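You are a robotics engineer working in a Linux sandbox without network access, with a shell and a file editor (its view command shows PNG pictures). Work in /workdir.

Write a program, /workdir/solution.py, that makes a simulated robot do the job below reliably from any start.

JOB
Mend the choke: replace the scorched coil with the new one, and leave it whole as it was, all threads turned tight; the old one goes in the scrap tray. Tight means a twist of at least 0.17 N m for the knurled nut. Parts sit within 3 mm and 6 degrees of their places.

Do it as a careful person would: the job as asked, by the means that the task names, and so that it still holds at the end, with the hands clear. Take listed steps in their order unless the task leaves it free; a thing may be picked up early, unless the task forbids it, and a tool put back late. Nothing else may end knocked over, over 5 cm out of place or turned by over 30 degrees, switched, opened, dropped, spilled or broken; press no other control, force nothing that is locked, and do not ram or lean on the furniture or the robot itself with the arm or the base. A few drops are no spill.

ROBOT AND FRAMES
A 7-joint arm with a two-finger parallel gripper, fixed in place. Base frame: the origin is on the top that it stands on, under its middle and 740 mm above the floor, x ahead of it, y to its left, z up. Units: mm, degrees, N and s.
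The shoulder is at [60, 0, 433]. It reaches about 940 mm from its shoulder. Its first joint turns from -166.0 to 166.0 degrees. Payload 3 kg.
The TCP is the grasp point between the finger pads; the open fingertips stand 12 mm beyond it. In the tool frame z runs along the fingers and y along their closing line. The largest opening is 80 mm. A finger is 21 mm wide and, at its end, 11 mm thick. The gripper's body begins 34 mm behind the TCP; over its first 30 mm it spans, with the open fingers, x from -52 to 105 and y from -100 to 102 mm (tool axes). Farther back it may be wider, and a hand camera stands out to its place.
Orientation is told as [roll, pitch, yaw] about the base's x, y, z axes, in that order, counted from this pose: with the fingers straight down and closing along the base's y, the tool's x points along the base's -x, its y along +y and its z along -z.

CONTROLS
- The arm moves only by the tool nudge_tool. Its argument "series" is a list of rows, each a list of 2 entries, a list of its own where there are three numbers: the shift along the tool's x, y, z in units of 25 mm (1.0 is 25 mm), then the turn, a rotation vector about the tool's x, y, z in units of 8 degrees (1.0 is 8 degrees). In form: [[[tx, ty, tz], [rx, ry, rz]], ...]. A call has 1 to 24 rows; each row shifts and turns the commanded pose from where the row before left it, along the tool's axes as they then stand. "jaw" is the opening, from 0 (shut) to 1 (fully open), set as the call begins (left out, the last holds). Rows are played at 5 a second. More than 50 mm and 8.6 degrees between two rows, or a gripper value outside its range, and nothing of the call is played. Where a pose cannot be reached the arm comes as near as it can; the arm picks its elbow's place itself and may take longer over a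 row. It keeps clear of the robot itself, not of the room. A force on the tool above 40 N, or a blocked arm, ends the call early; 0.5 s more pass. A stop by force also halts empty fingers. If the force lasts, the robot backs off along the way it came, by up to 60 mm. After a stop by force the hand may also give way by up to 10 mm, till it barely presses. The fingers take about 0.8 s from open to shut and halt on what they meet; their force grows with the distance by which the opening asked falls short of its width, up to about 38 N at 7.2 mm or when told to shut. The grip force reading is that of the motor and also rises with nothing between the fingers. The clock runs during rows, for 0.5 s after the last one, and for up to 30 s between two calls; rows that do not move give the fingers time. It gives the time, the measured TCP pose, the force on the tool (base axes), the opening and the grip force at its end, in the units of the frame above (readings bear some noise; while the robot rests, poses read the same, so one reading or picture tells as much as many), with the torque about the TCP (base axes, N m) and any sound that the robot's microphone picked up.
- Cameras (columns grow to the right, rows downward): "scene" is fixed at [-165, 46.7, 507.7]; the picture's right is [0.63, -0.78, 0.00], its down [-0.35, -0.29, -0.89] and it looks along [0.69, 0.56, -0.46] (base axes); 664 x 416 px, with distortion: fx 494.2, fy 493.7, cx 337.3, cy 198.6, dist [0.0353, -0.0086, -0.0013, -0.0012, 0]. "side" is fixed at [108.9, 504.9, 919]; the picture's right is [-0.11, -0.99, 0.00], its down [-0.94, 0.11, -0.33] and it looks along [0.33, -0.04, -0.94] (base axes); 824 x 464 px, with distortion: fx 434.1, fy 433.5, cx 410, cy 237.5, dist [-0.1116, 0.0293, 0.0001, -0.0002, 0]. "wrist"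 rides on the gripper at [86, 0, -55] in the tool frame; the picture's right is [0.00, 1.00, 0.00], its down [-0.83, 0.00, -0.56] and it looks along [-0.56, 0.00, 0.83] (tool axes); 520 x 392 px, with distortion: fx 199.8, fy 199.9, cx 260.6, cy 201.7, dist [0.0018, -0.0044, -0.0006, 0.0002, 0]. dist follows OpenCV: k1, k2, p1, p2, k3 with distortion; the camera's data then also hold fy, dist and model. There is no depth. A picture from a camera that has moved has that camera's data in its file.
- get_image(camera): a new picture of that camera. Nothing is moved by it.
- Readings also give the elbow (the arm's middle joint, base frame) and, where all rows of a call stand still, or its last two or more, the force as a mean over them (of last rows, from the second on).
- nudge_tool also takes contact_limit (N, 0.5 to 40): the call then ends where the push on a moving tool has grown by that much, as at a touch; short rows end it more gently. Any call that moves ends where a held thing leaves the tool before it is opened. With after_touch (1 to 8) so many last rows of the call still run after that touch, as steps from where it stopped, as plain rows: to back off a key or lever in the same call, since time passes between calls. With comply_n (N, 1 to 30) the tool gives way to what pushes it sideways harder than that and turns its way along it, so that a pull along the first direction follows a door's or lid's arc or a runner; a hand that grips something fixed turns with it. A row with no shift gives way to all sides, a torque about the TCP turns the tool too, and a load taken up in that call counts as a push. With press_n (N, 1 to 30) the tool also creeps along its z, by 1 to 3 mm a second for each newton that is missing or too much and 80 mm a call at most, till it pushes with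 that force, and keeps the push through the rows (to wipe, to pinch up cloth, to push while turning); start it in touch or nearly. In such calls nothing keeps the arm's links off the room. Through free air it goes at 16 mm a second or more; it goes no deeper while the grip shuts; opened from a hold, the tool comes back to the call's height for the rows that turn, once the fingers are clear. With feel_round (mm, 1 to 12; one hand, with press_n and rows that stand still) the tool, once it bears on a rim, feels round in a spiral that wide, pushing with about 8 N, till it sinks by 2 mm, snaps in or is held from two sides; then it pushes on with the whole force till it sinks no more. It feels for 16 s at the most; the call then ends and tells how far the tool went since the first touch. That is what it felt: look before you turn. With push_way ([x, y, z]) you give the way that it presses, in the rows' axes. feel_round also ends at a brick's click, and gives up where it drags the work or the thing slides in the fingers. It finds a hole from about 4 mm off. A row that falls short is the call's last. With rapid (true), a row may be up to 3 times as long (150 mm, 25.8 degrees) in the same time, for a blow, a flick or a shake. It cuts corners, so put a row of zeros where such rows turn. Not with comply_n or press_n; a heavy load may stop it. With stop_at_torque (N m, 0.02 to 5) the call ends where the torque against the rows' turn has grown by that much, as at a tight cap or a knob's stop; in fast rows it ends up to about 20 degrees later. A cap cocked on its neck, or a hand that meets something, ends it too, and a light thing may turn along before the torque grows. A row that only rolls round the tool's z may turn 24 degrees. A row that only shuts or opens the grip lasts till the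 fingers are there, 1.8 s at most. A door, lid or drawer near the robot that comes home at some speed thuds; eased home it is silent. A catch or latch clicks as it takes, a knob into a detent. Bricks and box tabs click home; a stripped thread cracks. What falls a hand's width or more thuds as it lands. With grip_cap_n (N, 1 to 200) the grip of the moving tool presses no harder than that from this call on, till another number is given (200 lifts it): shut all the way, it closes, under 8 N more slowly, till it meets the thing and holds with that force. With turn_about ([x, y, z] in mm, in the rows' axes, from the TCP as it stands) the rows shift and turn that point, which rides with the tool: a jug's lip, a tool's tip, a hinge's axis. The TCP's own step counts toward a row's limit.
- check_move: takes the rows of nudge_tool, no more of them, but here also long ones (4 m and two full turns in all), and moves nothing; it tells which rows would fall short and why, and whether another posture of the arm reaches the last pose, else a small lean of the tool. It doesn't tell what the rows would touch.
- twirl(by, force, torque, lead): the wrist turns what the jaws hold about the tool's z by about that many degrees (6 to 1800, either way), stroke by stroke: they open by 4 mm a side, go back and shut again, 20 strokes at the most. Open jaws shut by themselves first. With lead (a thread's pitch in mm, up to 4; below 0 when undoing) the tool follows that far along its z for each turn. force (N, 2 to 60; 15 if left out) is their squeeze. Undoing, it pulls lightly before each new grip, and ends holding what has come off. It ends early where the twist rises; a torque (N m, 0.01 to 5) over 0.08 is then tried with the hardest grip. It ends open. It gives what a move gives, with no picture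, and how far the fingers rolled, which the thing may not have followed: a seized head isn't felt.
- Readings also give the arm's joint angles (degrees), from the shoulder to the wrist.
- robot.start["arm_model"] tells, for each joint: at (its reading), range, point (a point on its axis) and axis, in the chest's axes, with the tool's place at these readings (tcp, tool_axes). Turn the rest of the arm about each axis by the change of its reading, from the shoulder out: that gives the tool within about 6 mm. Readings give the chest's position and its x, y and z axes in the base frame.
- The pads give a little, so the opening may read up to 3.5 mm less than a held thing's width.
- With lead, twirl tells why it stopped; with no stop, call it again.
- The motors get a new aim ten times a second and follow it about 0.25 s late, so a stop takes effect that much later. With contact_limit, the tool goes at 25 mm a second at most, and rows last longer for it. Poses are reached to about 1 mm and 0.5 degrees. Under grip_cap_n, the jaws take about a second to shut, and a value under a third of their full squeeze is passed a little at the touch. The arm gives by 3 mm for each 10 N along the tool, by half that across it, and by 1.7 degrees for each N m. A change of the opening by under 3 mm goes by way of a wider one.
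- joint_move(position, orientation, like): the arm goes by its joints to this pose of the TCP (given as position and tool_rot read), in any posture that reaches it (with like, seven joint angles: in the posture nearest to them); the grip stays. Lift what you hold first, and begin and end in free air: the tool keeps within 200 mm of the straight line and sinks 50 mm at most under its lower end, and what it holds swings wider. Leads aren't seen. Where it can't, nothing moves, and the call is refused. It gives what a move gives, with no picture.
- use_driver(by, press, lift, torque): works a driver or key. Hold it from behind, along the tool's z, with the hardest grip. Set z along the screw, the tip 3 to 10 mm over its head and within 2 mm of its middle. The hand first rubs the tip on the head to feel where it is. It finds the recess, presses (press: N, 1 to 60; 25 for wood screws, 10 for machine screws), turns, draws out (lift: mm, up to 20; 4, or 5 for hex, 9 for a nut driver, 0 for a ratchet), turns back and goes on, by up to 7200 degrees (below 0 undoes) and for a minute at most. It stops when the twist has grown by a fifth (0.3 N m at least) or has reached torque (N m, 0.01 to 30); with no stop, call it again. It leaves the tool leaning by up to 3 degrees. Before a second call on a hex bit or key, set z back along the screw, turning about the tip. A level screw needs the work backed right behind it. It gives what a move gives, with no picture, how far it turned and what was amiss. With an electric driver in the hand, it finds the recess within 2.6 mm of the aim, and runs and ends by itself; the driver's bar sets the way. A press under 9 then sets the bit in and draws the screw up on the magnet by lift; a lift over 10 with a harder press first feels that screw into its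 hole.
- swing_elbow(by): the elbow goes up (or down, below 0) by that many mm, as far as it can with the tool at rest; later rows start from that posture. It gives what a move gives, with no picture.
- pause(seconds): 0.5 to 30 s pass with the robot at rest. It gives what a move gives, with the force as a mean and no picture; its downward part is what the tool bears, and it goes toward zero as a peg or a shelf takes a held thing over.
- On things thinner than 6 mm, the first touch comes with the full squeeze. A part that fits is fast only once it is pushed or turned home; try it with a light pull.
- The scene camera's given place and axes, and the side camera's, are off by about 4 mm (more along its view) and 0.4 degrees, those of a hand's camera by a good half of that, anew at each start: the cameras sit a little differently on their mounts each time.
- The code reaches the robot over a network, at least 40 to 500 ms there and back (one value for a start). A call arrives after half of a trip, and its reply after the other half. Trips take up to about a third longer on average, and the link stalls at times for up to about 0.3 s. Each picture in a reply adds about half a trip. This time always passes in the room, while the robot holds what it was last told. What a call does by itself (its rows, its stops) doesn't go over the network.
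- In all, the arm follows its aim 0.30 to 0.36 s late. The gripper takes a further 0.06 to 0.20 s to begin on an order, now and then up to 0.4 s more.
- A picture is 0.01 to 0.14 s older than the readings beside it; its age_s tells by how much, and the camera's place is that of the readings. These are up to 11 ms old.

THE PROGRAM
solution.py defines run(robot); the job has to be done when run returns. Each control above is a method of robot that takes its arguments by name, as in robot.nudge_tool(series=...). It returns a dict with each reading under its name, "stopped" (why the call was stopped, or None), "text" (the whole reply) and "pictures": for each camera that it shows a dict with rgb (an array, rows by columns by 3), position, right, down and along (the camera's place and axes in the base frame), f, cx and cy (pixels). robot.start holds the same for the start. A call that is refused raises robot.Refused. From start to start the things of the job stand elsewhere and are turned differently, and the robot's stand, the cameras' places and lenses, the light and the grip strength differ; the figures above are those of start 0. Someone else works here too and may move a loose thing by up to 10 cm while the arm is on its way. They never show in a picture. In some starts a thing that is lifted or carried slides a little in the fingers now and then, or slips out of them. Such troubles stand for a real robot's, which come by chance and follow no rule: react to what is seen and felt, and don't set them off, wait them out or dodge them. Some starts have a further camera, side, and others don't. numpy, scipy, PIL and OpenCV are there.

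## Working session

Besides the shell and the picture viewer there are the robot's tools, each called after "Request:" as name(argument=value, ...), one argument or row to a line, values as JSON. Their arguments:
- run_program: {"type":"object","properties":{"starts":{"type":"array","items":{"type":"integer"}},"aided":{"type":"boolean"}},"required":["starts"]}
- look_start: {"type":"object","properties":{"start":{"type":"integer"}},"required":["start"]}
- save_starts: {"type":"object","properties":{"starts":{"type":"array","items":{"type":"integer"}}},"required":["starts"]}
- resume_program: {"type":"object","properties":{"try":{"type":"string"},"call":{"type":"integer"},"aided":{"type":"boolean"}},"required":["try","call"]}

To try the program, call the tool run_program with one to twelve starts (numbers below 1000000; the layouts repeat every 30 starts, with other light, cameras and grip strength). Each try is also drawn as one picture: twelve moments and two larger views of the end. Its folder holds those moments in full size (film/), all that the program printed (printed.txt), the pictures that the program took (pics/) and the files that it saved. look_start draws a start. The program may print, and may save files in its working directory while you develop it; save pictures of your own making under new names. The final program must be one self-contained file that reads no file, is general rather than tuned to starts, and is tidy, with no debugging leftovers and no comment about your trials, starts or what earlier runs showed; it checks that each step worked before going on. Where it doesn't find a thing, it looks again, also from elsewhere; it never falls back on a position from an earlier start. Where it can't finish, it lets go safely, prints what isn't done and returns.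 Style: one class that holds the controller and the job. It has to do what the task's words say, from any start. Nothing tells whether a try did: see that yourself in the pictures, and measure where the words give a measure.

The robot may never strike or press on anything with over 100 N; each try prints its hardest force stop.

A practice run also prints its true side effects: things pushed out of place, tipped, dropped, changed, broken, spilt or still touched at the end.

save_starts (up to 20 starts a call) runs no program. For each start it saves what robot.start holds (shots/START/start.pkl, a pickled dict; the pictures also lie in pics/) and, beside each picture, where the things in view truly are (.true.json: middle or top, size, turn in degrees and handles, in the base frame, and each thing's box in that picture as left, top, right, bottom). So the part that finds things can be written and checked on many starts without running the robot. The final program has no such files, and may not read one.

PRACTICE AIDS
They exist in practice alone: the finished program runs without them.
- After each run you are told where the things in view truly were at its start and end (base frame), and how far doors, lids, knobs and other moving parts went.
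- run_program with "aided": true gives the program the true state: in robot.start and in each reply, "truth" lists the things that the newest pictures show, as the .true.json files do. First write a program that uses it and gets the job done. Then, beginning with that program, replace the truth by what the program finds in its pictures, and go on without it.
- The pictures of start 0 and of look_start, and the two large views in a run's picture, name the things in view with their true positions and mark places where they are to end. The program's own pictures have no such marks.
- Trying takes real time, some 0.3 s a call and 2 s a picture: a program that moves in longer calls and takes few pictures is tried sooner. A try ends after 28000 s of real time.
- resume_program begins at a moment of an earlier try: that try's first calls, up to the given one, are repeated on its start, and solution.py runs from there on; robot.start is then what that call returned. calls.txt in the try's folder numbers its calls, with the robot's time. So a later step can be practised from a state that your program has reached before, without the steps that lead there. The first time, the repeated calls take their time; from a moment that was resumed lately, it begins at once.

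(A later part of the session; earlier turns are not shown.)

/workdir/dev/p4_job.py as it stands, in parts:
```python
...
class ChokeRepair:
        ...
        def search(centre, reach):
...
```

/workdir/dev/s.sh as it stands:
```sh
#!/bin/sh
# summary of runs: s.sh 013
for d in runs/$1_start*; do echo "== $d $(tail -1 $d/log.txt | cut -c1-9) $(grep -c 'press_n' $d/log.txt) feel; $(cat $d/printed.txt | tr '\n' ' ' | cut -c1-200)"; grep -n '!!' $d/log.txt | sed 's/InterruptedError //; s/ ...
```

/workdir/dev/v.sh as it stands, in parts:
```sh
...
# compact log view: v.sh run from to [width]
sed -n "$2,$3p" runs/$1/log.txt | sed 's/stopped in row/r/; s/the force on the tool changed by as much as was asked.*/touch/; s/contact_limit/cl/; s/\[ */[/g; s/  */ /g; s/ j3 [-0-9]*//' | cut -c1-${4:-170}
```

Request:
run_program(
  starts=[85,87,86,82],
  aided=true,
)

```text
start 85: the program ran to its end; ended at 950 s after 460 calls; force stops 0; side effects: none; picture: runs/048_start85/film.png
truly, at the start (base frame, mm): choke core middle [560.0, 490.0, 57.0], turned 166.0 degrees; red choke coil middle [618.0, 475.0, 39.0], turned 166.0 degrees; spacer ring middle [618.0, 475.0, 62.0], turned 166.0 degrees; new coil middle [284.0, 288.0, 17.0], turned 9.0 degrees; spacer ring middle [560.0, 490.0, 62.0], turned 166.0 degrees; blue choke coil middle [502.0, 505.0, 39.0], turned 166.0 degrees; spacer ring middle [502.0, 505.0, 62.0], turned 166.0 degrees; iron yoke middle [560.0, 490.0, 74.0], turned 166.0 degrees; insulating bar middle [560.0, 490.0, 86.0], turned 166.0 degrees; clamp bar middle [560.0, 490.0, 96.0], turned 166.0 degrees; knurled nut middle [659.0, 465.0, 111.0], turned 166.0 degrees; knurled nut middle [462.0, 516.0, 111.0], turned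 166.0 degrees; scorched coil middle [560.0, 490.0, 39.0], turned 166.0 degrees; scrap tray top [442.0, 350.0, 4.0], turned -145.0 degrees
truly, at the end (base frame, mm): choke core middle [560.0, 489.0, 57.0], turned 165.0 degrees; red choke coil middle [618.0, 474.0, 39.0], turned 165.0 degrees; spacer ring middle [618.0, 474.0, 62.0], turned 165.0 degrees; new coil middle [560.0, 490.0, 39.0], turned -26.0 degrees; spacer ring middle [560.0, 489.0, 62.0], turned 154.0 degrees; blue choke coil middle [502.0, 505.0, 39.0], turned 165.0 degrees; spacer ring middle [502.0, 505.0, 62.0], turned 165.0 degrees; iron yoke middle [560.0, 490.0, 74.0], turned 165.0 degrees; insulating bar middle [560.0, 489.0, 86.0], turned 166.0 degrees; clamp bar middle [561.0, 489.0, 96.0], turned 165.0 degrees; knurled nut middle [659.0, 463.0, 111.0], turned 8.0 degrees; knurled nut middle [462.0, 515.0, 111.0], turned 10.0 degrees; scorched coil middle [442.0, 350.0, 21.0], turned 162.0 degrees; scrap tray top [442.0, 350.0, 4.0], turned -145.0 degrees; leaflet middle [779.0, 214.0, 133.0], turned -130.0 degrees; scrap tray middle [442.0, 350.0, 15.0], turned -145.0 degrees
The choke is mended and the scorched coil is in the tray.

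start 87: the program ran to its end; ended at 974 s after 439 calls; force stops 0; side effects: none; picture: runs/048_start87/film.png
truly, at the start (base frame, mm): choke core middle [234.0, 280.0, 57.0], turned 4.0 degrees; red choke coil middle [174.0, 275.0, 39.0], turned 4.0 degrees; spacer ring middle [174.0, 275.0, 62.0], turned 4.0 degrees; new coil middle [456.0, 444.0, 17.0], turned -26.0 degrees; spacer ring middle [234.0, 280.0, 62.0], turned 4.0 degrees; blue choke coil middle [293.0, 285.0, 39.0], turned 4.0 degrees; spacer ring middle [293.0, 285.0, 62.0], turned 4.0 degrees; iron yoke middle [234.0, 280.0, 74.0], turned 4.0 degrees; insulating bar middle [234.0, 280.0, 86.0], turned 4.0 degrees; clamp bar middle [234.0, 280.0, 96.0], turned 4.0 degrees; knurled nut middle [132.0, 272.0, 111.0], turned 4.0 degrees; knurled nut middle [335.0, 288.0, 111.0], turned 4.0 degrees; scorched coil middle [234.0, 280.0, 39.0], turned 4.0 degrees; scrap tray top [424.0, 587.0, 4.0], turned -158.0 degrees; leaflet middle [36.0, 582.0, 133.0], turned 46.0 degrees
truly, at the end (base frame, mm): choke core middle [232.0, 281.0, 57.0], turned 4.0 degrees; red choke coil middle [172.0, 277.0, 39.0], turned 4.0 degrees; spacer ring middle [172.0, 277.0, 62.0], turned 4.0 degrees; new coil middle [232.0, 282.0, 39.0], turned -57.0 degrees; spacer ring middle [231.0, 281.0, 62.0], turned 1.0 degrees; blue choke coil middle [291.0, 286.0, 39.0], turned 4.0 degrees; spacer ring middle [291.0, 286.0, 62.0], turned 4.0 degrees; iron yoke middle [231.0, 282.0, 74.0], turned 4.0 degrees; insulating bar middle [231.0, 281.0, 86.0], turned 4.0 degrees; clamp bar middle [232.0, 281.0, 96.0], turned 4.0 degrees; knurled nut middle [130.0, 274.0, 111.0], turned -147.0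 degrees; knurled nut middle [333.0, 289.0, 111.0], turned -172.0 degrees; scorched coil middle [424.0, 589.0, 21.0], turned 4.0 degrees; scrap tray top [424.0, 587.0, 4.0], turned -158.0 degrees; leaflet middle [36.0, 582.0, 133.0], turned 46.0 degrees; scrap tray middle [424.0, 587.0, 15.0], turned -158.0 degrees
The choke is mended and the scorched coil is in the tray.

start 86: the program ran to its end; ended at 743 s after 364 calls; force stops 0; side effects: none; picture: runs/048_start86/film.png
truly, at the start (base frame, mm): choke core middle [546.0, 435.0, 57.0], turned -100.0 degrees; red choke coil middle [556.0, 494.0, 39.0], turned -100.0 degrees; spacer ring middle [556.0, 494.0, 62.0], turned -100.0 degrees; new coil middle [250.0, 317.0, 17.0], turned -180.0 degrees; spacer ring middle [546.0, 435.0, 62.0], turned -100.0 degrees; blue choke coil middle [536.0, 376.0, 39.0], turned -100.0 degrees; spacer ring middle [536.0, 376.0, 62.0], turned -100.0 degrees; iron yoke middle [546.0, 435.0, 74.0], turned -100.0 degrees; insulating bar middle [546.0, 435.0, 86.0], turned -100.0 degrees; clamp bar middle [546.0, 435.0, 96.0], turned -100.0 degrees; knurled nut middle [564.0, 535.0, 111.0], turned -100.0 degrees; knurled nut middle [529.0, 334.0, 111.0], turned -100.0 degrees; scorched coil middle [546.0, 435.0, 39.0], turned -100.0 degrees; scrap tray top [416.0, 208.0, 4.0], turned -121.0 degrees; parts bin middle [520.0, -95.0, 45.0], turned -135.0 degrees; cable tie packet middle [534.0, -109.0, 30.0], turned -139.0 degrees
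truly, at the end (base frame, mm): choke core middle [545.0, 435.0, 57.0], turned -100.0 degrees; red choke coil middle [556.0, 494.0, 39.0], turned -100.0 degrees; spacer ring middle [556.0, 494.0, 62.0], turned -100.0 degrees; new coil middle [544.0, 434.0, 39.0], turned 130.0 degrees; spacer ring middle [544.0, 435.0, 62.0], turned -100.0 degrees; blue choke coil middle [534.0, 376.0, 39.0], turned -100.0 degrees; spacer ring middle [534.0, 376.0, 62.0], turned -100.0 degrees; iron yoke middle [544.0, 435.0, 74.0], turned -100.0 degrees; insulating bar middle [545.0, 434.0, 86.0], turned -101.0 degrees; clamp bar middle [545.0, 434.0, 96.0], turned -100.0 degrees; knurled nut middle [563.0, 535.0, 111.0], turned 100.0 degrees; knurled nut middle [527.0, 334.0, 111.0], turned 97.0 degrees; scorched coil middle [416.0, 208.0, 21.0], turned -100.0 degrees; scrap tray top [416.0, 208.0, 4.0], turned -121.0 degrees; scrap tray middle [416.0, 208.0, 15.0], turned -121.0 degrees; leaflet middle [795.0, 292.0, 133.0], turned -138.0 degrees
The choke is mended and the scorched coil is in the tray.

start 82: the program ran to its end; ended at 1015 s after 477 calls; force stops 0; side effects: none; picture: runs/048_start82/film.png
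truly, at the start (base frame, mm): choke core middle [603.0, 462.0, 57.0], turned -100.0 degrees; red choke coil middle [613.0, 521.0, 39.0], turned -100.0 degrees; spacer ring middle [613.0, 521.0, 62.0], turned -100.0 degrees; new coil middle [280.0, 389.0, 17.0], turned 125.0 degrees; spacer ring middle [603.0, 462.0, 62.0], turned -100.0 degrees; blue choke coil middle [592.0, 403.0, 39.0], turned -100.0 degrees; spacer ring middle [592.0, 403.0, 62.0], turned -100.0 degrees; iron yoke middle [603.0, 462.0, 74.0], turned -100.0 degrees; insulating bar middle [603.0, 462.0, 86.0], turned -100.0 degrees; clamp bar middle [603.0, 462.0, 96.0], turned -100.0 degrees; knurled nut middle [621.0, 562.0, 111.0], turned -100.0 degrees; knurled nut middle [584.0, 361.0, 111.0], turned -100.0 degrees; scorched coil middle [603.0, 462.0, 39.0], turned -100.0 degrees; scrap tray top [402.0, 273.0, 4.0], turned -90.0 degrees; scrap tray middle [402.0, 273.0, 15.0], turned -90.0 degrees; leaflet middle [672.0, 195.0, 133.0], turned -133.0 degrees
truly, at the end (base frame, mm): choke core middle [601.0, 456.0, 57.0], turned -99.0 degrees; red choke coil middle [611.0, 515.0, 39.0], turned -98.0 degrees; spacer ring middle [611.0, 515.0, 62.0], turned -98.0 degrees; new coil middle [602.0, 456.0, 39.0], turned 76.0 degrees; spacer ring middle [602.0, 456.0, 62.0], turned -87.0 degrees; blue choke coil middle [593.0, 397.0, 39.0], turned -99.0 degrees; spacer ring middle [593.0, 397.0, 62.0], turned -99.0 degrees; iron yoke middle [602.0, 456.0, 74.0], turned -99.0 degrees; insulating bar middle [601.0, 456.0, 86.0], turned -99.0 degrees; clamp bar middle [602.0, 455.0, 96.0], turned -99.0 degrees; knurled nut middle [617.0, 557.0, 111.0], turned -77.0 degrees; knurled nut middle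 [586.0, 355.0, 111.0], turned 99.0 degrees; scorched coil middle [402.0, 270.0, 21.0], turned -100.0 degrees; scrap tray top [402.0, 273.0, 4.0], turned -90.0 degrees; leaflet middle [672.0, 195.0, 133.0], turned -133.0 degrees; scrap tray middle [402.0, 273.0, 15.0], turned -90.0 degrees
The choke is mended and the scorched coil is in the tray.
```

```bash
cd /workdir && dev/s.sh 048 20; for s in 85 87 82; do echo == $s; grep -n "press_n\|feel" runs/048_start$s/log.txt | cut -c1-260 | head; done
```

```text
== runs/048_start82 cpu 55.34 3 feel; The choke is mended and the scorched coil is in the tray. 
451: !! the fingers lost the nut
476: !! the choke was not where it had been
== runs/048_start85 cpu 85.82 2 feel; The choke is mended and the scorched coil is in the tray. 
193: !! the scorched coil slipped out of the fingers
313: !! the fingers came down on something at the iron yoke
601: !! the choke was not where it had been
== runs/048_start86 cpu 39.54 2 feel; The choke is mended and the scorched coil is in the tray. 
== runs/048_start87 cpu 68.41 3 feel; The choke is mended and the scorched coil is in the tray. 
340: !! the fingers came down on something at the insulating bar
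== 85
482:  #301 656s n2 [658.7 464.  122.9] 239.6 e [-1.8 -1.1 -5.9] [-0.2  0.1  0. ] F [-1.2 -1.4  5.8] T-0.03 op 23.5 j3 19 press_n=8 feel_round=4 STOP stopped in row 2: it sank and bears again, or is held from two sides; the commanded pose is now the measured on
522:  #331 745s n2 [461.4 514.8 122.3] 252.0 e [ 1.2 -0.2 -5.8] [-0.2 -0.2 -2.3] F [ 1.3 -0.5  6.5] T-0.11 op 23.6 j3 28 press_n=8 feel_round=4 STOP stopped in row 2: it sank and bears again, or is held from two sides; the commanded pose is now the measured on
== 87
296:  #196 480s n2 [241.3 310.4  69. ] 217.6 e [ 1.1 -1.4 -9.7] [ 1.  -0.2 -1.5] F [0.9 0.  6.8] T-0.01 op 32.5 j3 -8 press_n=8 feel_round=4  the tool went since the first touch: [0.4, -1.2, -0.2]
431:  #272 650s n2 [140.1 302.8 123.4] 277.0 e [ 0.3 -0.6 -5. ] [ 0.4 -0.2 -0.5] F [ 0.3 -1.2  6.3] T0.02 op 24.1 j3 7 press_n=8 feel_round=4 STOP stopped in row 2: it sank and bears again, or is held from two sides; the commanded pose is now the measured one 
470:  #301 744s n2 [343.1 319.4 123.4] 250.7 e [ 0.6 -0.2 -4.8] [0.2 0.  0.3] F [1.1 0.1 6.8] T0.00 op 23.6 j3 24 press_n=8 feel_round=4 STOP stopped in row 2: it sank and bears again, or is held from two sides; the commanded pose is now the measured one the t
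== 82
295:  #195 454s n2 [575.9 444.   69.8] 44.9 e [-1.   0.1 -8.9] [-0.1 -0.2  0. ] F [-1.2 -1.6  5. ] T0.03 op 32.0 j3 -31 press_n=8 feel_round=4 STOP stopped in row 2: it sank and bears again, or is held from two sides; the commanded pose is now the measured one
442:  #286 670s n2 [586.7 545.7 122.7] 247.7 e [-9.2  1.5 -4.8] [ 0.  -0.2  0.1] F [1.1 1.1 6.5] T0.00 op 23.8 j3 13 press_n=8 feel_round=4  the tool went since the first touch: [-9.1, 1.0, -0.1]
498:  #322 754s n2 [618.  543.9 121.6] 246.2 e [-2.6 -0.8 -5.8] [ 0.3 -0.3  0. ] F [-0.5 -0.9  6.6] T-0.02 op 24.0 j3 9 press_n=8 feel_round=4 STOP stopped in row 2: it sank and bears again, or is held from two sides; the commanded pose is now the measured one
```

```bash
cd /workdir && for s in 85 ; do n=$(grep -n "> put_on knurled" runs/048_start$s/log.txt | head -1 | cut -d: -f1); sed -n "$n,+75p" runs/048_start$s/log.txt | sed 's/  */ /g' | cut -c1-190; done
```

```text
> put_on knurled nut
 > pick_up knurled nut
 > plan_grasp knurled nut
 = (array([311.1, 349.9, 15.5]), 240, array([0., 0., 0.]), 'usual', 0, 24, 0)
 #288 630s n4 [572.6 487.6 161.2] 240.0 e [-1.4 1.8 -0.1] [-0. 0.1 0.3] F [-0.3 -1.3 0.6] T-0.01 op 37.3 j3 20 
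 #289 632s n7 [307.2 349.2 144.1] 240.0 e [-3.9 -0.7 -0.9] [ 0. -0.1 -0. ] F [-0.1 -0.5 -0.2] T0.00 op 38.3 j3 20 jaw=0.48 
 #290 633s n2 [311.1 349.1 99.7] 240.0 e [-0. -0.8 -0.8] [-0.1 0. 0.1] F [-0.3 0.3 1. ] T0.00 op 38.3 j3 11 jaw=0.48 
 #291 look
 > see knurled nut [view] [311.1 349.9 0. ] 130
 = True <[310.9 350.6 0. ] -120.0> ERR [-0.1 0.6 -0. ] yaw 15.0 tilt 0 [(0.78, 74), '151/134/80', (0.29, 21), (0.3, 81), '84/93/65', (0.79, 73), '151/134/80']
 #292 638s n19 [312.3 351.4 15. ] 240.0 e [ 1.4 0.8 -0.5] [-0.1 0. 0.1] F [0.1 0.2 1.5] T-0.03 op 38.3 j3 0 contact_limit=5 
 #293 640s n1 [311.5 351.7 15. ] 240.0 e [ 0.6 1.1 -0.5] [-0. -0. 0.1] F [ 0.4 -0.2 0.1] T0.00 op 38.3 j3 0 contact_limit=5 
 #294 641s n1 [311.2 350. 15.9] 240.0 e [ 0.3 -0.6 0.4] [-0. -0. 0.1] F [ 0. -0.7 0.5] T0.00 op 38.3 j3 0 contact_limit=5 
 #295 642s n2 [311.1 349.9 15.7] 240.0 e [ 0.2 -0.7 0.2] [-0. -0. 0.1] F [-0. -0.1 0.1] T0.03 op 23.5 j3 0 jaw=0.00 
 #296 644s n5 [310.9 350.7 42.2] 240.0 e [-0. 0.1 1.7] [-0. -0. 0.1] F [ 0. -0.1 -0.4] T0.03 op 23.5 j3 3 contact_limit=15 
 > insert
 #297 648s n15 [657.7 462.4 141.9] 239.8 e [-1.2 -2.3 1.2] [-0. -0. 0.3] F [ 0.4 -0.5 0.3] T0.02 op 23.5 j3 19 
 #298 649s n1 [659. 464.1 139.9] 239.8 e [ 0.1 -0.6 1.2] [ 0. 0. -0.2] F [ 0.1 0. -0.2] T-0.02 op 23.5 j3 19 
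 #299 650s n1 [659.8 464.2 138.5] 239.8 e [ 0.9 -0.5 -0.2] [ 0. 0. -0.2] F [-0.3 -0.4 -0.5] T0.02 op 23.5 j3 19 contact_limit=5 
 #300 652s n11 [660.5 465.1 128.8] 239.6 e [1.6 0.4 4.1] [ 0. 0. -0.2] F [0.1 0.8 0.2] T0.01 op 23.5 j3 19 contact_limit=2 STOP stopped in row 9: the force on the tool changed by as much as 
 #301 656s n2 [658.7 464. 122.9] 239.6 e [-1.8 -1.1 -5.9] [-0.2 0.1 0. ] F [-1.2 -1.4 5.8] T-0.03 op 23.5 j3 19 press_n=8 feel_round=4 STOP stopped in row 2: it sank and bears again, or is h
 > is_down
 = True []
 > turn_nut knurled nut 5.70
 #302 660s n15 [659.4 463.9 121.9] -60.4 e [ 0.7 -0.1 -0.2] [ 0.2 -0.1 0.3] F [ 0.1 -0.3 -0.8] T0.01 op 23.5 j3 -28 jaw=0 
 #303 664s n14 [658.6 464. 122.1] 239.6 e [-0.1 0. 0. ] [-0. 0. 0.2] F [-1.3 0.4 0.7] T0.00 op 36.6 j3 21 jaw=0.45 
 #304 668s n15 [659.5 464. 121.6] -60.4 e [0.8 0. 0.4] [ 0.3 -0.1 -0. ] F [-0.5 -1.9 0.7] T0.02 op 23.7 j3 -29 jaw=0 
 #305 672s n14 [660. 463.3 121.6] 239.6 e [ 1.3 -0.7 0.4] [-0.2 -0.3 0.1] F [1.6 0.5 0.1] T0.00 op 36.7 j3 20 jaw=0.45 
 #306 676s n15 [659.4 464. 120.4] -60.4 e [ 0.7 0. -0. ] [ 0.2 -0.1 -0.3] F [-1. -1.8 2.5] T-0.01 op 23.7 j3 -29 jaw=0 
 #307 680s n14 [659.3 464.8 120.3] 239.6 e [ 0.6 0.8 -0.1] [-0.2 -0.3 0.1] F [-0.6 0.2 0.6] T-0.04 op 36.8 j3 19 jaw=0.45 
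 #308 684s n15 [658.8 464.6 119. ] -60.4 e [ 0.1 0.6 -0.6] [ 0.3 -0.1 -0.4] F [1.3 3.7 0.4] T0.03 op 23.4 j3 -28 jaw=0 
 #309 688s n14 [658.5 464.3 119.1] 239.6 e [-0.2 0.3 -0.5] [-0.1 -0.1 0.1] F [ 0.3 -0.4 -1.1] T0.00 op 36.4 j3 19 jaw=0.45 
 #310 692s n15 [659.2 463.9 118.4] -60.4 e [ 0.5 -0.1 -0.3] [ 0.2 -0.1 0. ] F [-0.6 -0.6 0.3] T0.00 op 23.5 j3 -29 jaw=0 
 #311 696s n14 [658.7 464.2 118.6] 239.6 e [ 0. 0.2 -0.1] [-0. -0.2 0.1] F [ 0.3 -0.4 0.5] T-0.01 op 36.5 j3 19 jaw=0.45 
 #312 700s n15 [659.1 464.1 117.9] -60.4 e [ 0.4 0.1 -0. ] [ 0.3 -0.1 0.1] F [-1.3 -1.1 -0.8] T0.02 op 23.7 j3 -30 jaw=0 
 #313 704s n14 [659.1 462.4 118.4] 239.6 e [ 0.4 -1.6 0.5] [-0. -0.2 0.4] F [-0.3 -0.3 0.4] T-0.02 op 36.8 j3 20 jaw=0.45 
 #314 708s n13 [660.6 463.8 117.6] -12.4 e [ 1.9 -0.2 0.4] [ 0.2 -0.4 -0.4] F [ 6.2 4.3 -0.1] T0.03 op 23.6 j3 -21 jaw=0 
 #315 709s n2 [660.3 462.9 117.9] -12.4 e [ 1.6 -1.1 -4.3] [ 0.1 -0.4 -0.5] F [ 5.2 4.4 -5.9] T-0.05 op 23.6 j3 -21 
 #316 710s n3 [660.3 462.8 117.9] -12.4 e [ 1.6 -1.2 -4.3] [ 0.1 -0.3 -0.5] F [ 5.5 4.1 -5.8] T0.02 op 23.6 j3 -21 
 #317 712s n2 [660.3 462.9 117.9] -12.4 e [ 1.6 -1.1 0.7] [ 0.1 -0.4 -0.5] F [ 3. 0. -0.1] T0.01 op 23.6 j3 -21 
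 #318 713s n2 [658.5 464.2 118. ] -12.4 e [-0.2 0.2 0.8] [ 0.1 -0.4 0. ] F [ 0.5 -0.1 -0.2] T0.03 op 38.7 j3 -21 jaw=0.48 
> put_on knurled nut
 > pick_up knurled nut
 > plan_grasp knurled nut
 = (array([232.3, 330.1, 15.5]), 164, array([0., 0., 0.]), 'usual', 0, 24, 0)
 #319 715s n1 [659.8 465.4 144.8] -12.4 e [ 1.1 1.4 -0.2] [ 0.1 -0.3 0. ] F [-0.1 -0.3 -0.3] T0.00 op 38.7 j3 -23 
 #320 717s n8 [659.1 463.7 145.4] 164.0 e [-0.5 -1.4 0.6] [-0.3 0.1 0.5] F [ 0.4 -0.3 0.4] T-0.02 op 38.7 j3 8 
 #321 720s n10 [231.5 328.5 146.8] 164.0 e [-0.8 -1.6 1.8] [-0.2 -0. -0. ] F [ 0.4 -0.1 0.1] T0.01 op 38.7 j3 7 jaw=0.48 
 #322 721s n2 [230.1 327.9 101.6] 164.0 e [-2.2 -2.2 1.1] [-0.1 0. 0.1] F [-0.4 0.3 0. ] T-0.02 op 38.7 j3 0 jaw=0.48 
 #323 look
 > see knurled nut [view] [232.3 330.1 0. ] 130
 = True <[231.5 330.4 0. ] 165.0> ERR [-0.5 0.4 0. ] yaw 23.0 tilt 0 [(0.79, 74), '215/199/127', (0.2, 87), '138/130/72', (0.27, 89), '116/136/111', (0.35, 75), '142/139/109', (0.31, 89), '8
 #324 727s n19 [231.5 331.4 15.2] 164.0 e [-0. 1. -0.3] [ 0. 0.1 -0. ] F [ 0.4 0. -0.3] T0.00 op 38.7 j3 -4 contact_limit=5 
 #325 728s n2 [231.4 331.2 15.1] 164.0 e [-0.1 0.8 -0.4] [ 0. 0.1 -0. ] F [ 0.1 -0.2 -0.2] T-0.03 op 23.8 j3 -4 jaw=0.00 
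 #326 730s n6 [231.5 331.1 40.7] 164.0 e [-0. 0.7 0.2] [ 0. 0.1 -0. ] F [ 0.5 0. -1.5] T0.00 op 23.8 j3 -4 contact_limit=15 
 > insert
 #327 734s n14 [462. 517.2 140.2] 254.1 e [0.6 1.8 0.1] [-0.2 0.2 -0.2] F [ 0.8 -0.3 -1.7] T0.00 op 23.8 j3 29 
 #328 735s n1 [462.6 516.8 137.7] 254.1 e [ 1.2 1.4 -0.4] [-0.2 0.2 -0.2] F [ 0.3 -0.1 -0.6] T-0.03 op 23.8 j3 29 
 #329 736s n1 [461. 514.9 138.3] 254.1 e [-0.4 -0.5 0.2] [0.3 0. 0.2] F [ 0. 0.1 -0.1] T-0.01 op 23.8 j3 29 contact_limit=5 
 #330 739s n12 [460.2 515. 128.1] 254.3 e [-1.2 -0.4 4. ] [0.3 0. 0.2] F [ 0.2 -0.2 0.7] T-0.01 op 23.8 j3 29 contact_limit=2 STOP stopped in row 10: the force on the tool changed by as much
 #331 745s n2 [461.4 514.8 122.3] 252.0 e [ 1.2 -0.2 -5.8] [-0.2 -0.2 -2.3] F [ 1.3 -0.5 6.5] T-0.11 op 23.6 j3 28 press_n=8 feel_round=4 STOP stopped in row 2: it sank and bears again, or i
 > is_down
 = True []
 > turn_nut knurled nut 5.70
 #332 746s n2 [461.4 514.8 122.2] 252.0 e [ 0. 0. -0.1] [0. 0.1 0.6] F [ 0.2 -0.2 0.1] T0.01 op 36.8 j3 28 jaw=0.45 
 #333 750s n15 [462. 514.9 121.3] -46.9 e [ 0.6 0.1 -0.2] [-0.1 -0.1 0.5] F [0.5 1.3 0.1] T0.01 op 23.8 j3 -26 jaw=0 
 #334 754s n14 [461. 515. 122.1] 253.1 e [-0.4 0.2 0.6] [ 0.1 -0.5 0.8] F [-0.3 -0.1 0.5] T-0.02 op 36.8 j3 29 jaw=0.45 
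 #335 759s n15 [462.1 514.8 121. ] -46.9 e [0.7 0. 0.4] [-0.1 -0.2 -0.1] F [ 2.3 0. -0.1] T0.00 op 23.6 j3 -27 jaw=0 
 #336 762s n14 [461.6 515. 119.8] 253.1 e [ 0.2 0.2 -0.8] [-0.1 -0.3 0.9] F [0.2 0.4 0.4] T0.01 op 36.6 j3 29 jaw=0.45 
 #337 767s n15 [462. 514.8 119.3] -46.9 e [ 0.6 0. -0.5] [-0. -0.1 0.2] F [-1.8 -0.6 0.2] T-0.03 op 23.7 j3 -27 jaw=0 
 #338 771s n14 [461.2 514.6 119.2] 253.1 e [-0.2 -0.2 -0.6] [-0. -0.4 0.7] F [ 0.2 0.1 -0.8] T-0.01 op 36.7 j3 29 jaw=0.45 
 #339 775s n15 [462.2 514.9 118.2] -46.9 e [ 0.8 0.1 -0.8] [-0.1 -0.2 0. ] F [ 4.5 4.2 -0.3] T-0.02 op 23.6 j3 -26 jaw=0 
 #340 779s n14 [461.2 514.9 119.2] 253.1 e [-0.2 0.1 0.2] [-0.1 -0.3 0.8] F [-0.5 -0.2 0.2] T0.00 op 36.6 j3 29 jaw=0.45 
 #341 783s n15 [461.6 515.3 118.2] -46.9 e [0.2 0.5 0.1] [-0.2 -0.1 0. ] F [-2.3 0.3 -0.4] T-0.01 op 23.7 j3 -26 jaw=0 
 #342 788s n14 [461.1 514.9 118.5] 253.1 e [-0.3 0.1 0.4] [-0. -0.4 0.7] F [ 0.2 -1.1 -0.3] T0.01 op 36.7 j3 30 jaw=0.45 
 #343 792s n15 [462. 514.7 117.8] -46.9 e [ 0.6 -0.1 0.5] [-0.1 -0.1 -0.1] F [-2.1 -2.9 -0.1] T0.02 op 23.3 j3 -25 jaw=0 
```

```bash
cd /workdir && sed -n "430,500p" runs/048_start82/log.txt | sed 's/  */ /g' | cut -c1-230
```

```text
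 #277 look
 > see knurled nut [view] [309.8 440. 0. ] 130
 = True <[309.4 440.5 0. ] -142.8> ERR [-0.6 0.5 0. ] yaw -75.8 tilt 0 [(0.74, 74), '200/161/85', (0.16, 86), '57/60/52', (0.34, 75), '138/116/71', (0.11, 73), '65/72/66', (0.12, 79), '75/84/76', (0.23, 89), '67/68/59', (0.75, 73)
 #278 645s n20 [310.2 441.2 14.4] 217.2 e [ 0.8 0.7 -1.1] [-0.2 -0.1 0.1] F [ 0.6 -0.5 0.4] T0.02 op 38.8 j3 2 contact_limit=5 
 #279 646s n1 [310.5 441.2 15.4] 217.2 e [ 1.1 0.7 -0.1] [-0.1 -0.2 0.1] F [-0.6 -0.7 -1.3] T0.02 op 38.8 j3 2 contact_limit=5 
 #280 648s n1 [309.5 441. 15.6] 217.2 e [0.1 0.5 0.1] [ 0.4 -0.1 -0.4] F [ 0.1 0.4 -0.2] T0.00 op 38.8 j3 2 contact_limit=5 
 #281 649s n2 [309.5 441. 15.7] 217.2 e [0.1 0.5 0.2] [ 0.3 0.5 -0.4] F [-0.2 -0.1 0.3] T0.05 op 23.8 j3 3 jaw=0.00 
 #282 651s n5 [310.4 439.6 41. ] 217.2 e [ 1. -0.9 0.5] [ 0.3 0.5 -0.4] F [-0.3 0.3 -0.9] T0.00 op 23.8 j3 2 contact_limit=15 
 > insert
 #283 654s n13 [596.1 542.6 141.2] 247.5 e [ 0.5 -1.9 0.5] [ 0.4 0.1 -0.4] F [ 0. 0.3 -0.8] T-0.03 op 23.8 j3 12 
 #284 656s n1 [596.3 543.7 138.1] 247.5 e [ 0.7 -0.8 -0.6] [ 0.3 0.1 -0.3] F [-0.4 -1.3 -0.3] T-0.01 op 23.8 j3 12 
 #285 658s n12 [595.9 544.2 127.5] 247.6 e [ 0.3 -0.3 2.8] [-0.1 0. 0.1] F [-0.4 0.4 -0.2] T0.00 op 23.8 j3 12 contact_limit=2 STOP stopped in row 10: the force on the tool changed by as much as was asked; the commanded pose now l
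 #286 670s n2 [586.7 545.7 122.7] 247.7 e [-9.2 1.5 -4.8] [ 0. -0.2 0.1] F [1.1 1.1 6.5] T0.00 op 23.8 j3 13 press_n=8 feel_round=4 the tool went since the first touch: [-9.1, 1.0, -0.1]
 > is_down
 = True []
 > turn_nut knurled nut 5.70
 #287 674s n15 [586.5 545.7 121.6] -52.3 e [-0.2 0. -0.3] [-0. -0. 0.2] F [-6. 0.4 13. ] T0.01 op 23.8 j3 -35 jaw=0 
 #288 679s n14 [587.2 542.4 113.7] 247.7 e [ 0.5 -3.3 -8.2] [-0.1 0.2 0.2] F [-0.6 -0.9 0.4] T0.02 op 36.4 j3 13 jaw=0.45 
 #289 683s n15 [586.7 543.7 113.2] -52.3 e [ 0. -2. -7.8] [-0. 0.1 -0.2] F [3.4 6.5 0.3] T0.07 op 23.6 j3 -34 jaw=0 
 #290 688s n14 [584.4 542.8 112.9] 247.7 e [-2.3 -2.9 -8.1] [-0.1 0.1 0.2] F [-6.8 -4.3 0.3] T-0.18 op 35.7 j3 14 jaw=0.45 
 #291 692s n15 [583.6 545.7 113.1] -52.3 e [-3.1 0. -7.1] [ 0. 0.4 -0.2] F [-4. 4.5 2.2] T0.11 op 0.0 j3 -34 jaw=0 
 !! InterruptedError the fingers lost the nut
> back_off
 #292 694s n2 [582.2 546.7 113.1] -52.3 e [-4.5 1. -7.1] [-0.2 0.5 -0. ] F [-3.2 0.8 0.2] T0.07 op 39.7 j3 -34 jaw=0.50 
 #293 696s n1 [587.1 543.7 156.8] -52.3 e [ 0.4 -2. -8.2] [-0.1 0.6 -0.1] F [0.1 0.9 0.3] T-0.02 op 40.0 j3 -35 
> put_on knurled nut
 > unscrew knurled nut
 #294 697s n1 [595. 543.5 158.6] -52.5 e [-0.5 -0.6 -1.4] [-0.1 -0.2 0.1] F [ 1.4 -0.7 0. ] T0.03 op 38.2 j3 -35 jaw=0.48 
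 #295 look
 > search_choke [view] [577.3 443.8 0. ] 125
 = <[590.3 446.4 0. ] 73.5> ERR [ 0.3 -0.6 -0.5] yaw 0.5 tilt 0 [(0.23, 940), (0.63, 1016), (0.38, 1044), (0.19, 1186)]
 > study_choke
 #296 700s n4 [593.5 542.4 330.1] -52.5 e [-1.8 -1.5 0.1] [-0.1 -0.1 0.1] F [0.7 0.4 0.2] T-0.04 op 38.2 j3 -40 
 #297 702s n3 [574.5 442.4 330.7] -52.5 e [-2.8 -1.4 0.7] [ 0.2 -0.2 0.1] F [-0.8 -0.3 -0.5] T0.01 op 38.2 j3 -46 
 #298 look
 > search_choke [view] [577.3 443.8 0. ] 200
 = <[589.5 448. 0. ] 73.3> ERR [-0.5 1. -0.5] yaw 0.3 tilt 0 [(0.32, 1119), (0.6, 1136), (0.41, 1129), (0.15, 1085), (0.36, 1143)]
 #299 706s n5 [591.4 446.8 175.4] -16.7 e [ 1.9 -1.2 0.4] [ 0.1 0.2 -0.2] F [0.5 0. 0.1] T-0.02 op 79.6 j3 -32 jaw=1 
 #300 look
 #301 708s n4 [590.4 447.8 174.4] 73.3 e [ 0.4 0.1 -0.7] [-0.1 0.1 0.3] F [ 0.8 -0.1 -0.6] T0.01 op 79.6 j3 -16 
 #302 709s n1 [590.7 447.4 174.1] 73.3 e [ 1.2 -0.6 -0.9] [-0.1 0.1 -0.1] F [0.1 0.1 0.9] T0.03 op 79.6 j3 -17 jaw=1 
 #303 look
 #304 711s n4 [590.2 448.2 175.3] 163.3 e [0.5 0.3 0.5] [-0.1 0.1 0.3] F [-1.4 0.3 0.6] T-0.03 op 79.6 j3 1 
 #305 712s n1 [589.6 448.4 174.8] 163.3 e [ 0.1 0.4 -0.2] [-0. 0.2 -0.1] F [0. 0.6 0.3] T0.01 op 79.6 j3 1 jaw=1 
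 #306 look
 = <[590.5 446.4 0. ] 73.6> ERR [ 0.5 -0.6 -0.5] yaw 0.6 tilt 0 [(0.63, 1386)]
 !! InterruptedError the choke was not where it had been
> back_off
 #307 714s n2 [589.5 448.9 174.5] 163.3 e [-0. 0.8 -0.5] [-0. 0.2 -0.1] F [-0.1 -0.2 -0. ] T-0.01 op 79.6 j3 1 jaw=1 
> put_on knurled nut
 > unscrew knurled nut
 #308 717s n10 [589.5 447.3 174.6] -53.8 e [-0. -0.8 -0.4] [ 0.1 -0.1 -0.2] F [-0.3 -0.3 -0.1] T-0.01 op 79.6 j3 -38 
 #309 719s n3 [620.5 544.3 158.6] -53.8 e [ 1.2 0. -1.4] [-0.4 -0. -0. ] F [ 0.8 -1.5 -0.6] T-0.01 op 38.4 j3 -34 jaw=0.48 
 #310 look
 > search_choke [view] [590.5 446.4 0. ] 125
 = <[590.4 446. 0. ] 73.5> ERR [ 0.4 -1. -0.5] yaw 0.5 tilt 0 [(0.62, 1082), (0.19, 1060), (0.61, 1082), (0.39, 1023)]
 #311 723s n10 [619.7 544.8 120.4] -53.8 e [ 0.4 0.5 -0.4] [-0.1 0. -0. ] F [0.7 0.7 0.5] T-0.01 op 38.4 j3 -33 contact_limit=5 
 #312 725s n2 [619.3 544.3 120.1] -53.8 e [-0. 0. -0.7] [-0.3 0. -0. ] F [-2.1 -1.9 0.8] T0.01 op 24.0 j3 -33 jaw=0.00 
 #313 729s n15 [618.7 544.1 120.8] 246.2 e [-0.6 -0.2 -0.9] [-0.1 0.2 0.3] F [-3.6 -2.4 1.8] T-0.03 op 24.0 j3 8 jaw=0 
 #314 733s n14 [619.8 544.4 121. ] -53.8 e [ 0.5 0.1 -0.7] [ 0.1 -0.1 -0.4] F [0.2 0.2 0.4] T0.03 op 35.8 j3 -32 jaw=0.45 
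 #315 738s n15 [619.1 544. 121.6] 246.2 e [-0.2 -0.3 -0.9] [-0.2 0.2 0.4] F [-4.1 -2.9 0.4] T-0.01 op 24.3 j3 9 jaw=0 
 #316 739s n2 [619.3 544.3 125.2] 246.2 e [-0. 0. -2.3] [-0.3 0.3 0.2] F [-3.1 -1.4 -1.3] T-0.01 op 24.3 j3 9 
 #317 740s n3 [619.3 544.4 125.4] 246.2 e [-0. 0.1 -2.1] [-0.3 0.3 0.2] F [-3.2 -1.2 -1.6] T-0.03 op 24.3 j3 9 
 #318 742s n4 [618.9 543.9 147.2] 246.2 e [-0.4 -0.4 -0.3] [-0.3 0.1 -0. ] F [ 0.1 -0.5 -0.6] T-0.02 op 24.0 j3 9 
 > insert
 #319 743s n2 [619. 544.3 140.1] 246.2 e [-0.3 0. -0.4] [-0.3 0.1 -0. ] F [ 0.3 0.4 -0.6] T0.03 op 24.0 j3 9 
 #320 744s n1 [620. 544.4 137.9] 246.2 e [ 0.7 0.1 -0.6] [-0.3 0.1 -0. ] F [ 0. 0. -0.9] T0.04 op 24.0 j3 9 
 #321 748s n12 [620.6 544.7 127.4] 246.2 e [1.3 0.4 2.9] [-0.3 0.1 -0. ] F [0. 0.2 0.4] T0.02 op 24.0 j3 9 contact_limit=2 STOP stopped in row 12: the force on the tool changed by as much as was asked; the commanded pose now lies 
 #322 754s n2 [618. 543.9 121.6] 246.2 e [-2.6 -0.8 -5.8] [ 0.3 -0.3 0. ] F [-0.5 -0.9 6.6] T-0.02 op 24.0 j3 9 press_n=8 feel_round=4 STOP stopped in row 2: it sank and bears again, or is held from two sides; the commanded pose i
 > is_down
 = True []
```

```bash
cd /workdir && sed -n "545,612p" runs/048_start85/log.txt | sed 's/  */ /g' | cut -c1-200
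```

```text
 #350 806s n1 [461.1 514.6 160.5] -0.0 e [-0.3 -0.2 0.5] [-0.1 -0.4 0.2] F [-0.6 -0.2 -0.4] T0.02 op 38.6 j3 -19 
 #351 809s n11 [461.5 515.1 160.6] 254.1 e [0.3 0.5 0.2] [-0.1 -0. 0.5] F [-0.4 -0.2 0.1] T0.00 op 38.6 j3 29 
 #352 810s n1 [461.8 515.2 160.4] 254.1 e [ 0.3 -0.5 0.4] [0.2 0. 0.1] F [ 0.1 -0.2 -0.2] T0.02 op 38.6 j3 29 jaw=0.48 
 #353 look
 > search_choke [view] [560.4 490.4 0. ] 125
 = <[560.5 488.5 0. ] 165.3> ERR [ 0.5 -0.5 -0.5] yaw 0.3 tilt 0 [(0.66, 1038), (0.66, 1038), (0.47, 869), (0.37, 1162)]
 #354 814s n10 [461.7 515.9 116.4] 254.1 e [ 0.2 0.2 -0.4] [0.2 0. 0.2] F [-0.2 0. -0.4] T-0.01 op 38.6 j3 27 contact_limit=5 
 #355 815s n2 [461.8 515.8 116.5] 254.1 e [ 0.3 0.1 -0.3] [0.2 0. 0.2] F [ 0.2 -0.1 0.3] T0.01 op 24.0 j3 27 jaw=0.00 
 > creep knurled nut 0.12
 #356 816s n1 [461.9 515.8 116.5] 247.1 e [ 0.4 0.1 -0.3] [0.2 0. 0.2] F [-0.3 0.6 0.9] T0.04 op 24.0 j3 26 
 #357 817s n1 [462. 515.8 116.5] 240.1 e [ 0.5 0.1 -0.3] [ 0.2 -0. 0. ] F [-0.2 0.1 -0.2] T0.04 op 24.0 j3 25 
 #358 818s n1 [462. 515.7 116.5] 233.1 e [ 0.5 -0. -0.3] [ 0.2 -0. 0. ] F [0.5 0.6 0. ] T0.02 op 24.0 j3 24 
 #359 820s n1 [462.1 515.7 116.4] 226.1 e [ 0.6 -0. -0.4] [ 0.2 -0.1 0.2] F [-0.3 0.2 0.9] T0.05 op 24.0 j3 21 
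 #360 820s n1 [462.1 515.6 116.4] 219.1 e [ 0.6 -0.1 -0.4] [ 0.2 -0.1 0.2] F [2.5 1.2 1.1] T0.06 op 24.0 j3 20 
 #361 822s n1 [462.2 515.6 116.4] 212.1 e [ 0.7 -0.1 -0.4] [ 0.2 -0.1 0.1] F [ 0.7 0. -0.4] T0.02 op 24.0 j3 19 
 #362 822s n1 [462.2 515.5 116.4] 205.1 e [ 0.7 -0.2 -0.4] [ 0.2 -0.1 0.1] F [ 2.8 -1. 0.6] T0.03 op 24.0 j3 18 
 #363 824s n1 [462.2 515.5 116.4] 198.1 e [ 0.7 -0.2 -0.4] [ 0.2 -0.2 0.2] F [ 2.1 -2.2 0.8] T0.02 op 24.0 j3 16 
 #364 825s n1 [462.2 515.4 116.3] 191.1 e [ 0.7 -0.3 -0.5] [0.1 0. 0. ] F [ 0.3 -5.1 4.6] T0.03 op 24.0 j3 16 
 #365 826s n1 [462.1 515.3 116.4] 184.1 e [ 0.6 -0.4 -0.4] [0.1 0. 0. ] F [ 2.3 -4.2 3.5] T0.00 op 24.0 j3 14 
 #366 827s n1 [462.1 515.2 116.4] 177.1 e [ 0.6 -0.5 -0.4] [ 0.1 -0. 0.2] F [ 2. -0.6 1.8] T-0.02 op 24.0 j3 13 
 #367 828s n1 [462.1 515.2 116.4] 170.1 e [ 0.6 -0.5 -0.4] [ 0.1 -0. 0.1] F [ 1.9 -2.5 1.6] T0.03 op 24.0 j3 12 
 #368 829s n1 [462. 515.1 116.4] 163.1 e [ 0.5 -0.6 -0.4] [ 0.1 -0. -0.1] F [ 2.5 -4.4 0.2] T0.03 op 24.0 j3 11 
 #369 830s n1 [462. 515. 116.3] 156.1 e [ 0.5 -0.7 -0.5] [ 0.1 -0. 0. ] F [ 1.7 -3.5 0.9] T0.04 op 24.0 j3 10 
 #370 831s n1 [462. 515. 116.3] 149.1 e [ 0.5 -0.7 -0.5] [ 0.1 -0.1 0.2] F [ 1.9 -3. 0.7] T0.05 op 24.0 j3 8 
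 #371 832s n1 [461.9 514.9 116.3] 142.1 e [ 0.4 -0.8 -0.5] [ 0.1 -0.1 0.3] F [-0.9 -3.8 1.7] T0.01 op 24.0 j3 6 
 #372 833s n1 [461.9 514.8 116.3] 135.1 e [ 0.4 -0.9 -0.5] [ 0.1 -0.1 -0.1] F [ 0.6 -3.1 0.5] T0.03 op 24.0 j3 5 
 #373 834s n1 [461.8 514.8 116.3] 128.1 e [ 0.3 -0.9 -0.5] [ 0.1 -0.1 0.2] F [ 0.5 -3.8 -0.7] T0.08 op 24.0 j3 4 
 #374 835s n1 [461.8 514.8 116.2] 121.1 e [ 0.3 -0.9 -0.6] [ 0.1 -0.1 0.2] F [ 1.3 -3. -0.1] T0.06 op 24.0 j3 2 
 #375 836s n1 [461.9 514.9 116.4] 114.1 e [ 0.4 -0.8 -0.4] [ 0. -0.1 0.3] F [ 2. -3.8 0.5] T0.07 op 24.0 j3 1 
 #376 837s n1 [461.8 514.9 116.4] 107.1 e [ 0.3 -0.8 -0.4] [ 0. -0.1 0.3] F [ 2.4 -3.8 1.4] T0.12 op 24.0 j3 0 
 #377 838s n1 [461.8 514.9 116.4] 104.1 e [ 0.3 -0.8 -0.4] [ 0. -0.1 0.5] F [ 1.9 -3.6 1.3] T0.13 op 24.0 j3 -1 
 #378 839s n1 [461.8 514.9 116.4] 101.1 e [ 0.3 -0.8 -0.4] [0. 0. 0.4] F [-1.3 -4. 1.6] T0.15 op 24.0 j3 -1 
 #379 841s n2 [461.8 514.9 116.4] 101.1 e [ 0.3 -0.8 -0.4] [0. 0. 0.2] F [ 0. -0.1 -0. ] T0.01 op 38.1 j3 -1 jaw=0.48 
> tighten knurled nut 0.27
 #380 842s n1 [462.6 515.2 159. ] 101.1 e [ 1.1 -0.5 -1. ] [ 0.1 -0.1 0.2] F [ 0.2 -0.2 0.3] T0.00 op 38.1 j3 -1 
 #381 844s n6 [462.8 515.4 159.5] 239.8 e [ 0.9 -0.2 -0.2] [-0.1 0.2 0.1] F [ 0.5 -0.6 1.4] T-0.01 op 38.1 j3 26 
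 #382 846s n5 [659.5 464.9 157.5] 239.8 e [ 0.3 -0.2 -2.5] [0. 0.2 0.1] F [-0.7 0.5 0.6] T-0.03 op 38.1 j3 23 jaw=0.48 
 #383 look
 > search_choke [view] [560.4 490.4 0. ] 125
 = <[559.2 488.7 0. ] 165.3> ERR [-0.8 -0.3 -0.5] yaw 0.3 tilt 0 [(0.61, 1165), (0.62, 1164), (0.43, 1110), (0.22, 1101)]
 > study_choke
 #384 849s n4 [659.8 466. 331.6] 239.8 e [0.5 0.9 1.6] [ 0.1 -0.1 0.1] F [-1. 0.3 -0.5] T-0.02 op 38.1 j3 28 
 #385 850s n3 [560.6 491.6 331.1] 239.8 e [0.2 1.2 1.1] [ 0. -0.1 -0. ] F [-0.5 -0.7 0.8] T0.03 op 38.1 j3 29 
 #386 look
 > search_choke [view] [560.4 490.4 0. ] 200
 = <[560.4 489.5 0. ] 165.2> ERR [ 0.4 0.5 -0.5] yaw 0.2 tilt 0 [(0.68, 1064), (0.68, 1064), (0.35, 1067), (0.44, 1069), (0.38, 1068)]
 #387 854s n4 [559.5 490.8 329.7] 165.2 e [-0.9 0.1 -0.6] [ 0.1 0.2 -0.1] F [0.3 0.2 0.3] T0.01 op 38.1 j3 18 
 #388 856s n4 [563.3 487.7 175. ] 165.2 e [ 2.9 -1.8 -0. ] [0.1 0.2 0. ] F [ 0.4 -0.2 0.4] T0.01 op 79.7 j3 14 jaw=1 
 #389 look
 #390 858s n4 [561.3 489.6 174.8] 75.2 e [ 0.2 0.5 -0.2] [ 0.1 -0.1 -0.3] F [-0.1 0.9 0.1] T0.02 op 79.7 j3 -1 
 #391 859s n1 [560.3 489.9 174.8] 75.2 e [-0.1 0.4 -0.2] [ 0.1 0.1 -0.1] F [-0.3 -0.2 0. ] T-0.05 op 79.7 j3 -1 jaw=1 
 #392 look
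 #393 860s n4 [558.7 489.7 174.8] -14.8 e [-1.7 0.1 -0.2] [ 0.2 0.1 -0.4] F [-0.4 0.7 -1.5] T0.03 op 79.7 j3 -18 
 #394 862s n1 [558.8 489.7 174.8] -14.8 e [-1.6 0.2 -0.2] [0.1 0.2 0. ] F [-0.6 -0.7 0.1] T-0.05 op 79.7 j3 -18 jaw=1 
 #395 look
 = <[560. 489.4 0. ] 165.3> ERR [ 0. 0.4 -0.5] yaw 0.3 tilt 0 [(0.72, 1179)]
 !! InterruptedError the choke was not where it had been
> back_off
 #396 864s n2 [558.8 489.7 174.8] -14.8 e [-1.3 0.2 -0.2] [0.1 0.1 0. ] F [-0. -0.2 -0. ] T-0.01 op 79.7 j3 -18 jaw=1 
> tighten knurled nut 0.27
 #397 866s n11 [559.6 488.8 174.5] 239.7 e [-0.5 -0.7 -0.5] [-0.2 -0.1 0.3] F [-0.8 -0.6 0.1] T-0.02 op 79.7 j3 28 
 #398 868s n3 [657.7 464. 158.8] 239.7 e [-1. 0.5 -1.2] [-0.1 0.2 0.1] F [ 0. 0.1 -0.7] T0.00 op 38.1 j3 26 jaw=0.48 
 #399 look
 > search_choke [view] [560. 489.4 0. ] 125
 = <[559.7 489.2 0. ] 165.2> ERR [-0.3 0.2 -0.5] yaw 0.2 tilt 0 [(0.62, 1162), (0.62, 1162), (0.22, 925), (0.44, 1110)]
 #400 872s n11 [657.8 463.5 116.8] 239.7 e [-0.9 -0. 0. ] [-0.1 0.1 0.1] F [-0.1 -1.4 -0.5] T0.02 op 38.1 j3 25 contact_limit=5 
 #401 874s n2 [658.6 462.8 116.5] 239.7 e [-0.1 -0.7 -0.3] [-0.1 -0. 0.1] F [ 1.8 -0.7 -0.2] T-0.02 op 24.0 j3 25 jaw=0.00 
 > creep knurled nut 0.27
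```

```bash
cd /workdir && grep -h -B1 "feel_round" runs/0[2-4]*_start*/log.txt | grep -v '^--' | sed 's/  */ /g' > /tmp/feel.txt; python3 - <<'EOF'
import re
L=open('/tmp/feel.txt').read().split('\n')
rows=[]
for a,b in zip(L,L[1:]):
    if 'feel_round' in b and 'feel_round' not in a and '#' in a:
        g=lambda l:(int(re.search(r'#\d+ (\d+)s',l).group(1)),[float(x) for x in re.search(r'n\d+ \[(.*?)\]',l).group(1).split()],float(re.search(r'op ([\d.]+)',l).group(1)))
        try: (t0,p0,o),(t1,p1,o)=g(a),g(b)
        except Exception as e: continue
        rows.append((round(o),t1-t0,p0[2],p1[2],round(((p1[0]-p0[0])**2+(p1[1]-p0[1])**2)**.5,1),'sank' if 'it sank' in b else b[b.find('feel_round=4')+12:][:60]))
nuts=[r for r in rows if 21<r[0]<27]
print(len(rows),len(nuts))
import collections
print(collections.Counter((r[5]=='sank') for r in nuts))
for r in sorted(nuts,key=lambda r:r[2]):
    if r[5]!='sank' or r[4]>3 or r[1]>7: print(r)
import numpy as np
print(np.histogram([r[2] for r in nuts],bins=np.arange(123,133,0.5)))
print('others'); 
for r in rows:
    if r not in nuts and (r[5]!='sank' or r[4]>3): print(r)
print(len(rows)-len(nuts))
EOF
```

```text
82 49
Counter({True: 47, False: 2})
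(24, 14, 126.6, 121.3, 0.4, 'sank')
(24, 15, 126.7, 123.0, 5.9, 'sank')
(24, 18, 127.1, 121.9, 9.5, ' the tool went since the first touch: [-9.1, 1.0, -0.1]')
(24, 12, 127.5, 122.7, 9.3, ' the tool went since the first touch: [-9.1, 1.0, -0.1]')
(24, 12, 127.9, 121.2, 0.5, 'sank')
(24, 8, 127.9, 122.7, 0.5, 'sank')
(24, 8, 128.2, 122.7, 0.6, 'sank')
(24, 8, 128.4, 122.4, 2.6, 'sank')
(24, 8, 128.9, 122.9, 0.6, 'sank')
(24, 15, 130.7, 125.5, 1.1, 'sank')
(array([ 0,  0,  0,  0,  0,  0,  1,  6,  7, 15, 13,  5,  0,  0,  0,  2,  0,
        0,  0]), array([123. , 123.5, 124. , 124.5, 125. , 125.5, 126. , 126.5, 127. ,
       127.5, 128. , 128.5, 129. , 129.5, 130. , 130.5, 131. , 131.5,
       132. , 132.5]))
others
(43, 18, 64.3, 56.9, 3.7, ' the tool went since the first touch: [-2.3, -2.6, -0.3]')
(42, 20, 99.7, 56.6, 1.2, ' the tool went since the first touch: [0.1, -1.0, -0.3]')
(33, 19, 79.5, 69.9, 0.9, ' the tool went since the first touch: [0.4, -0.2, -0.6]')
(33, 18, 77.7, 68.5, 1.7, ' the tool went since the first touch: [-1.7, -0.4, -0.4]')
(42, 22, 100.6, 56.4, 1.6, ' the tool went since the first touch: [-0.8, 0.5, -1.2]')
(42, 17, 63.5, 56.4, 1.1, ' the tool went since the first touch: [-1.2, -1.2, -1.3]')
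(32, 19, 78.7, 69.0, 1.8, ' the tool went since the first touch: [0.4, -1.2, -0.2]')
33
```

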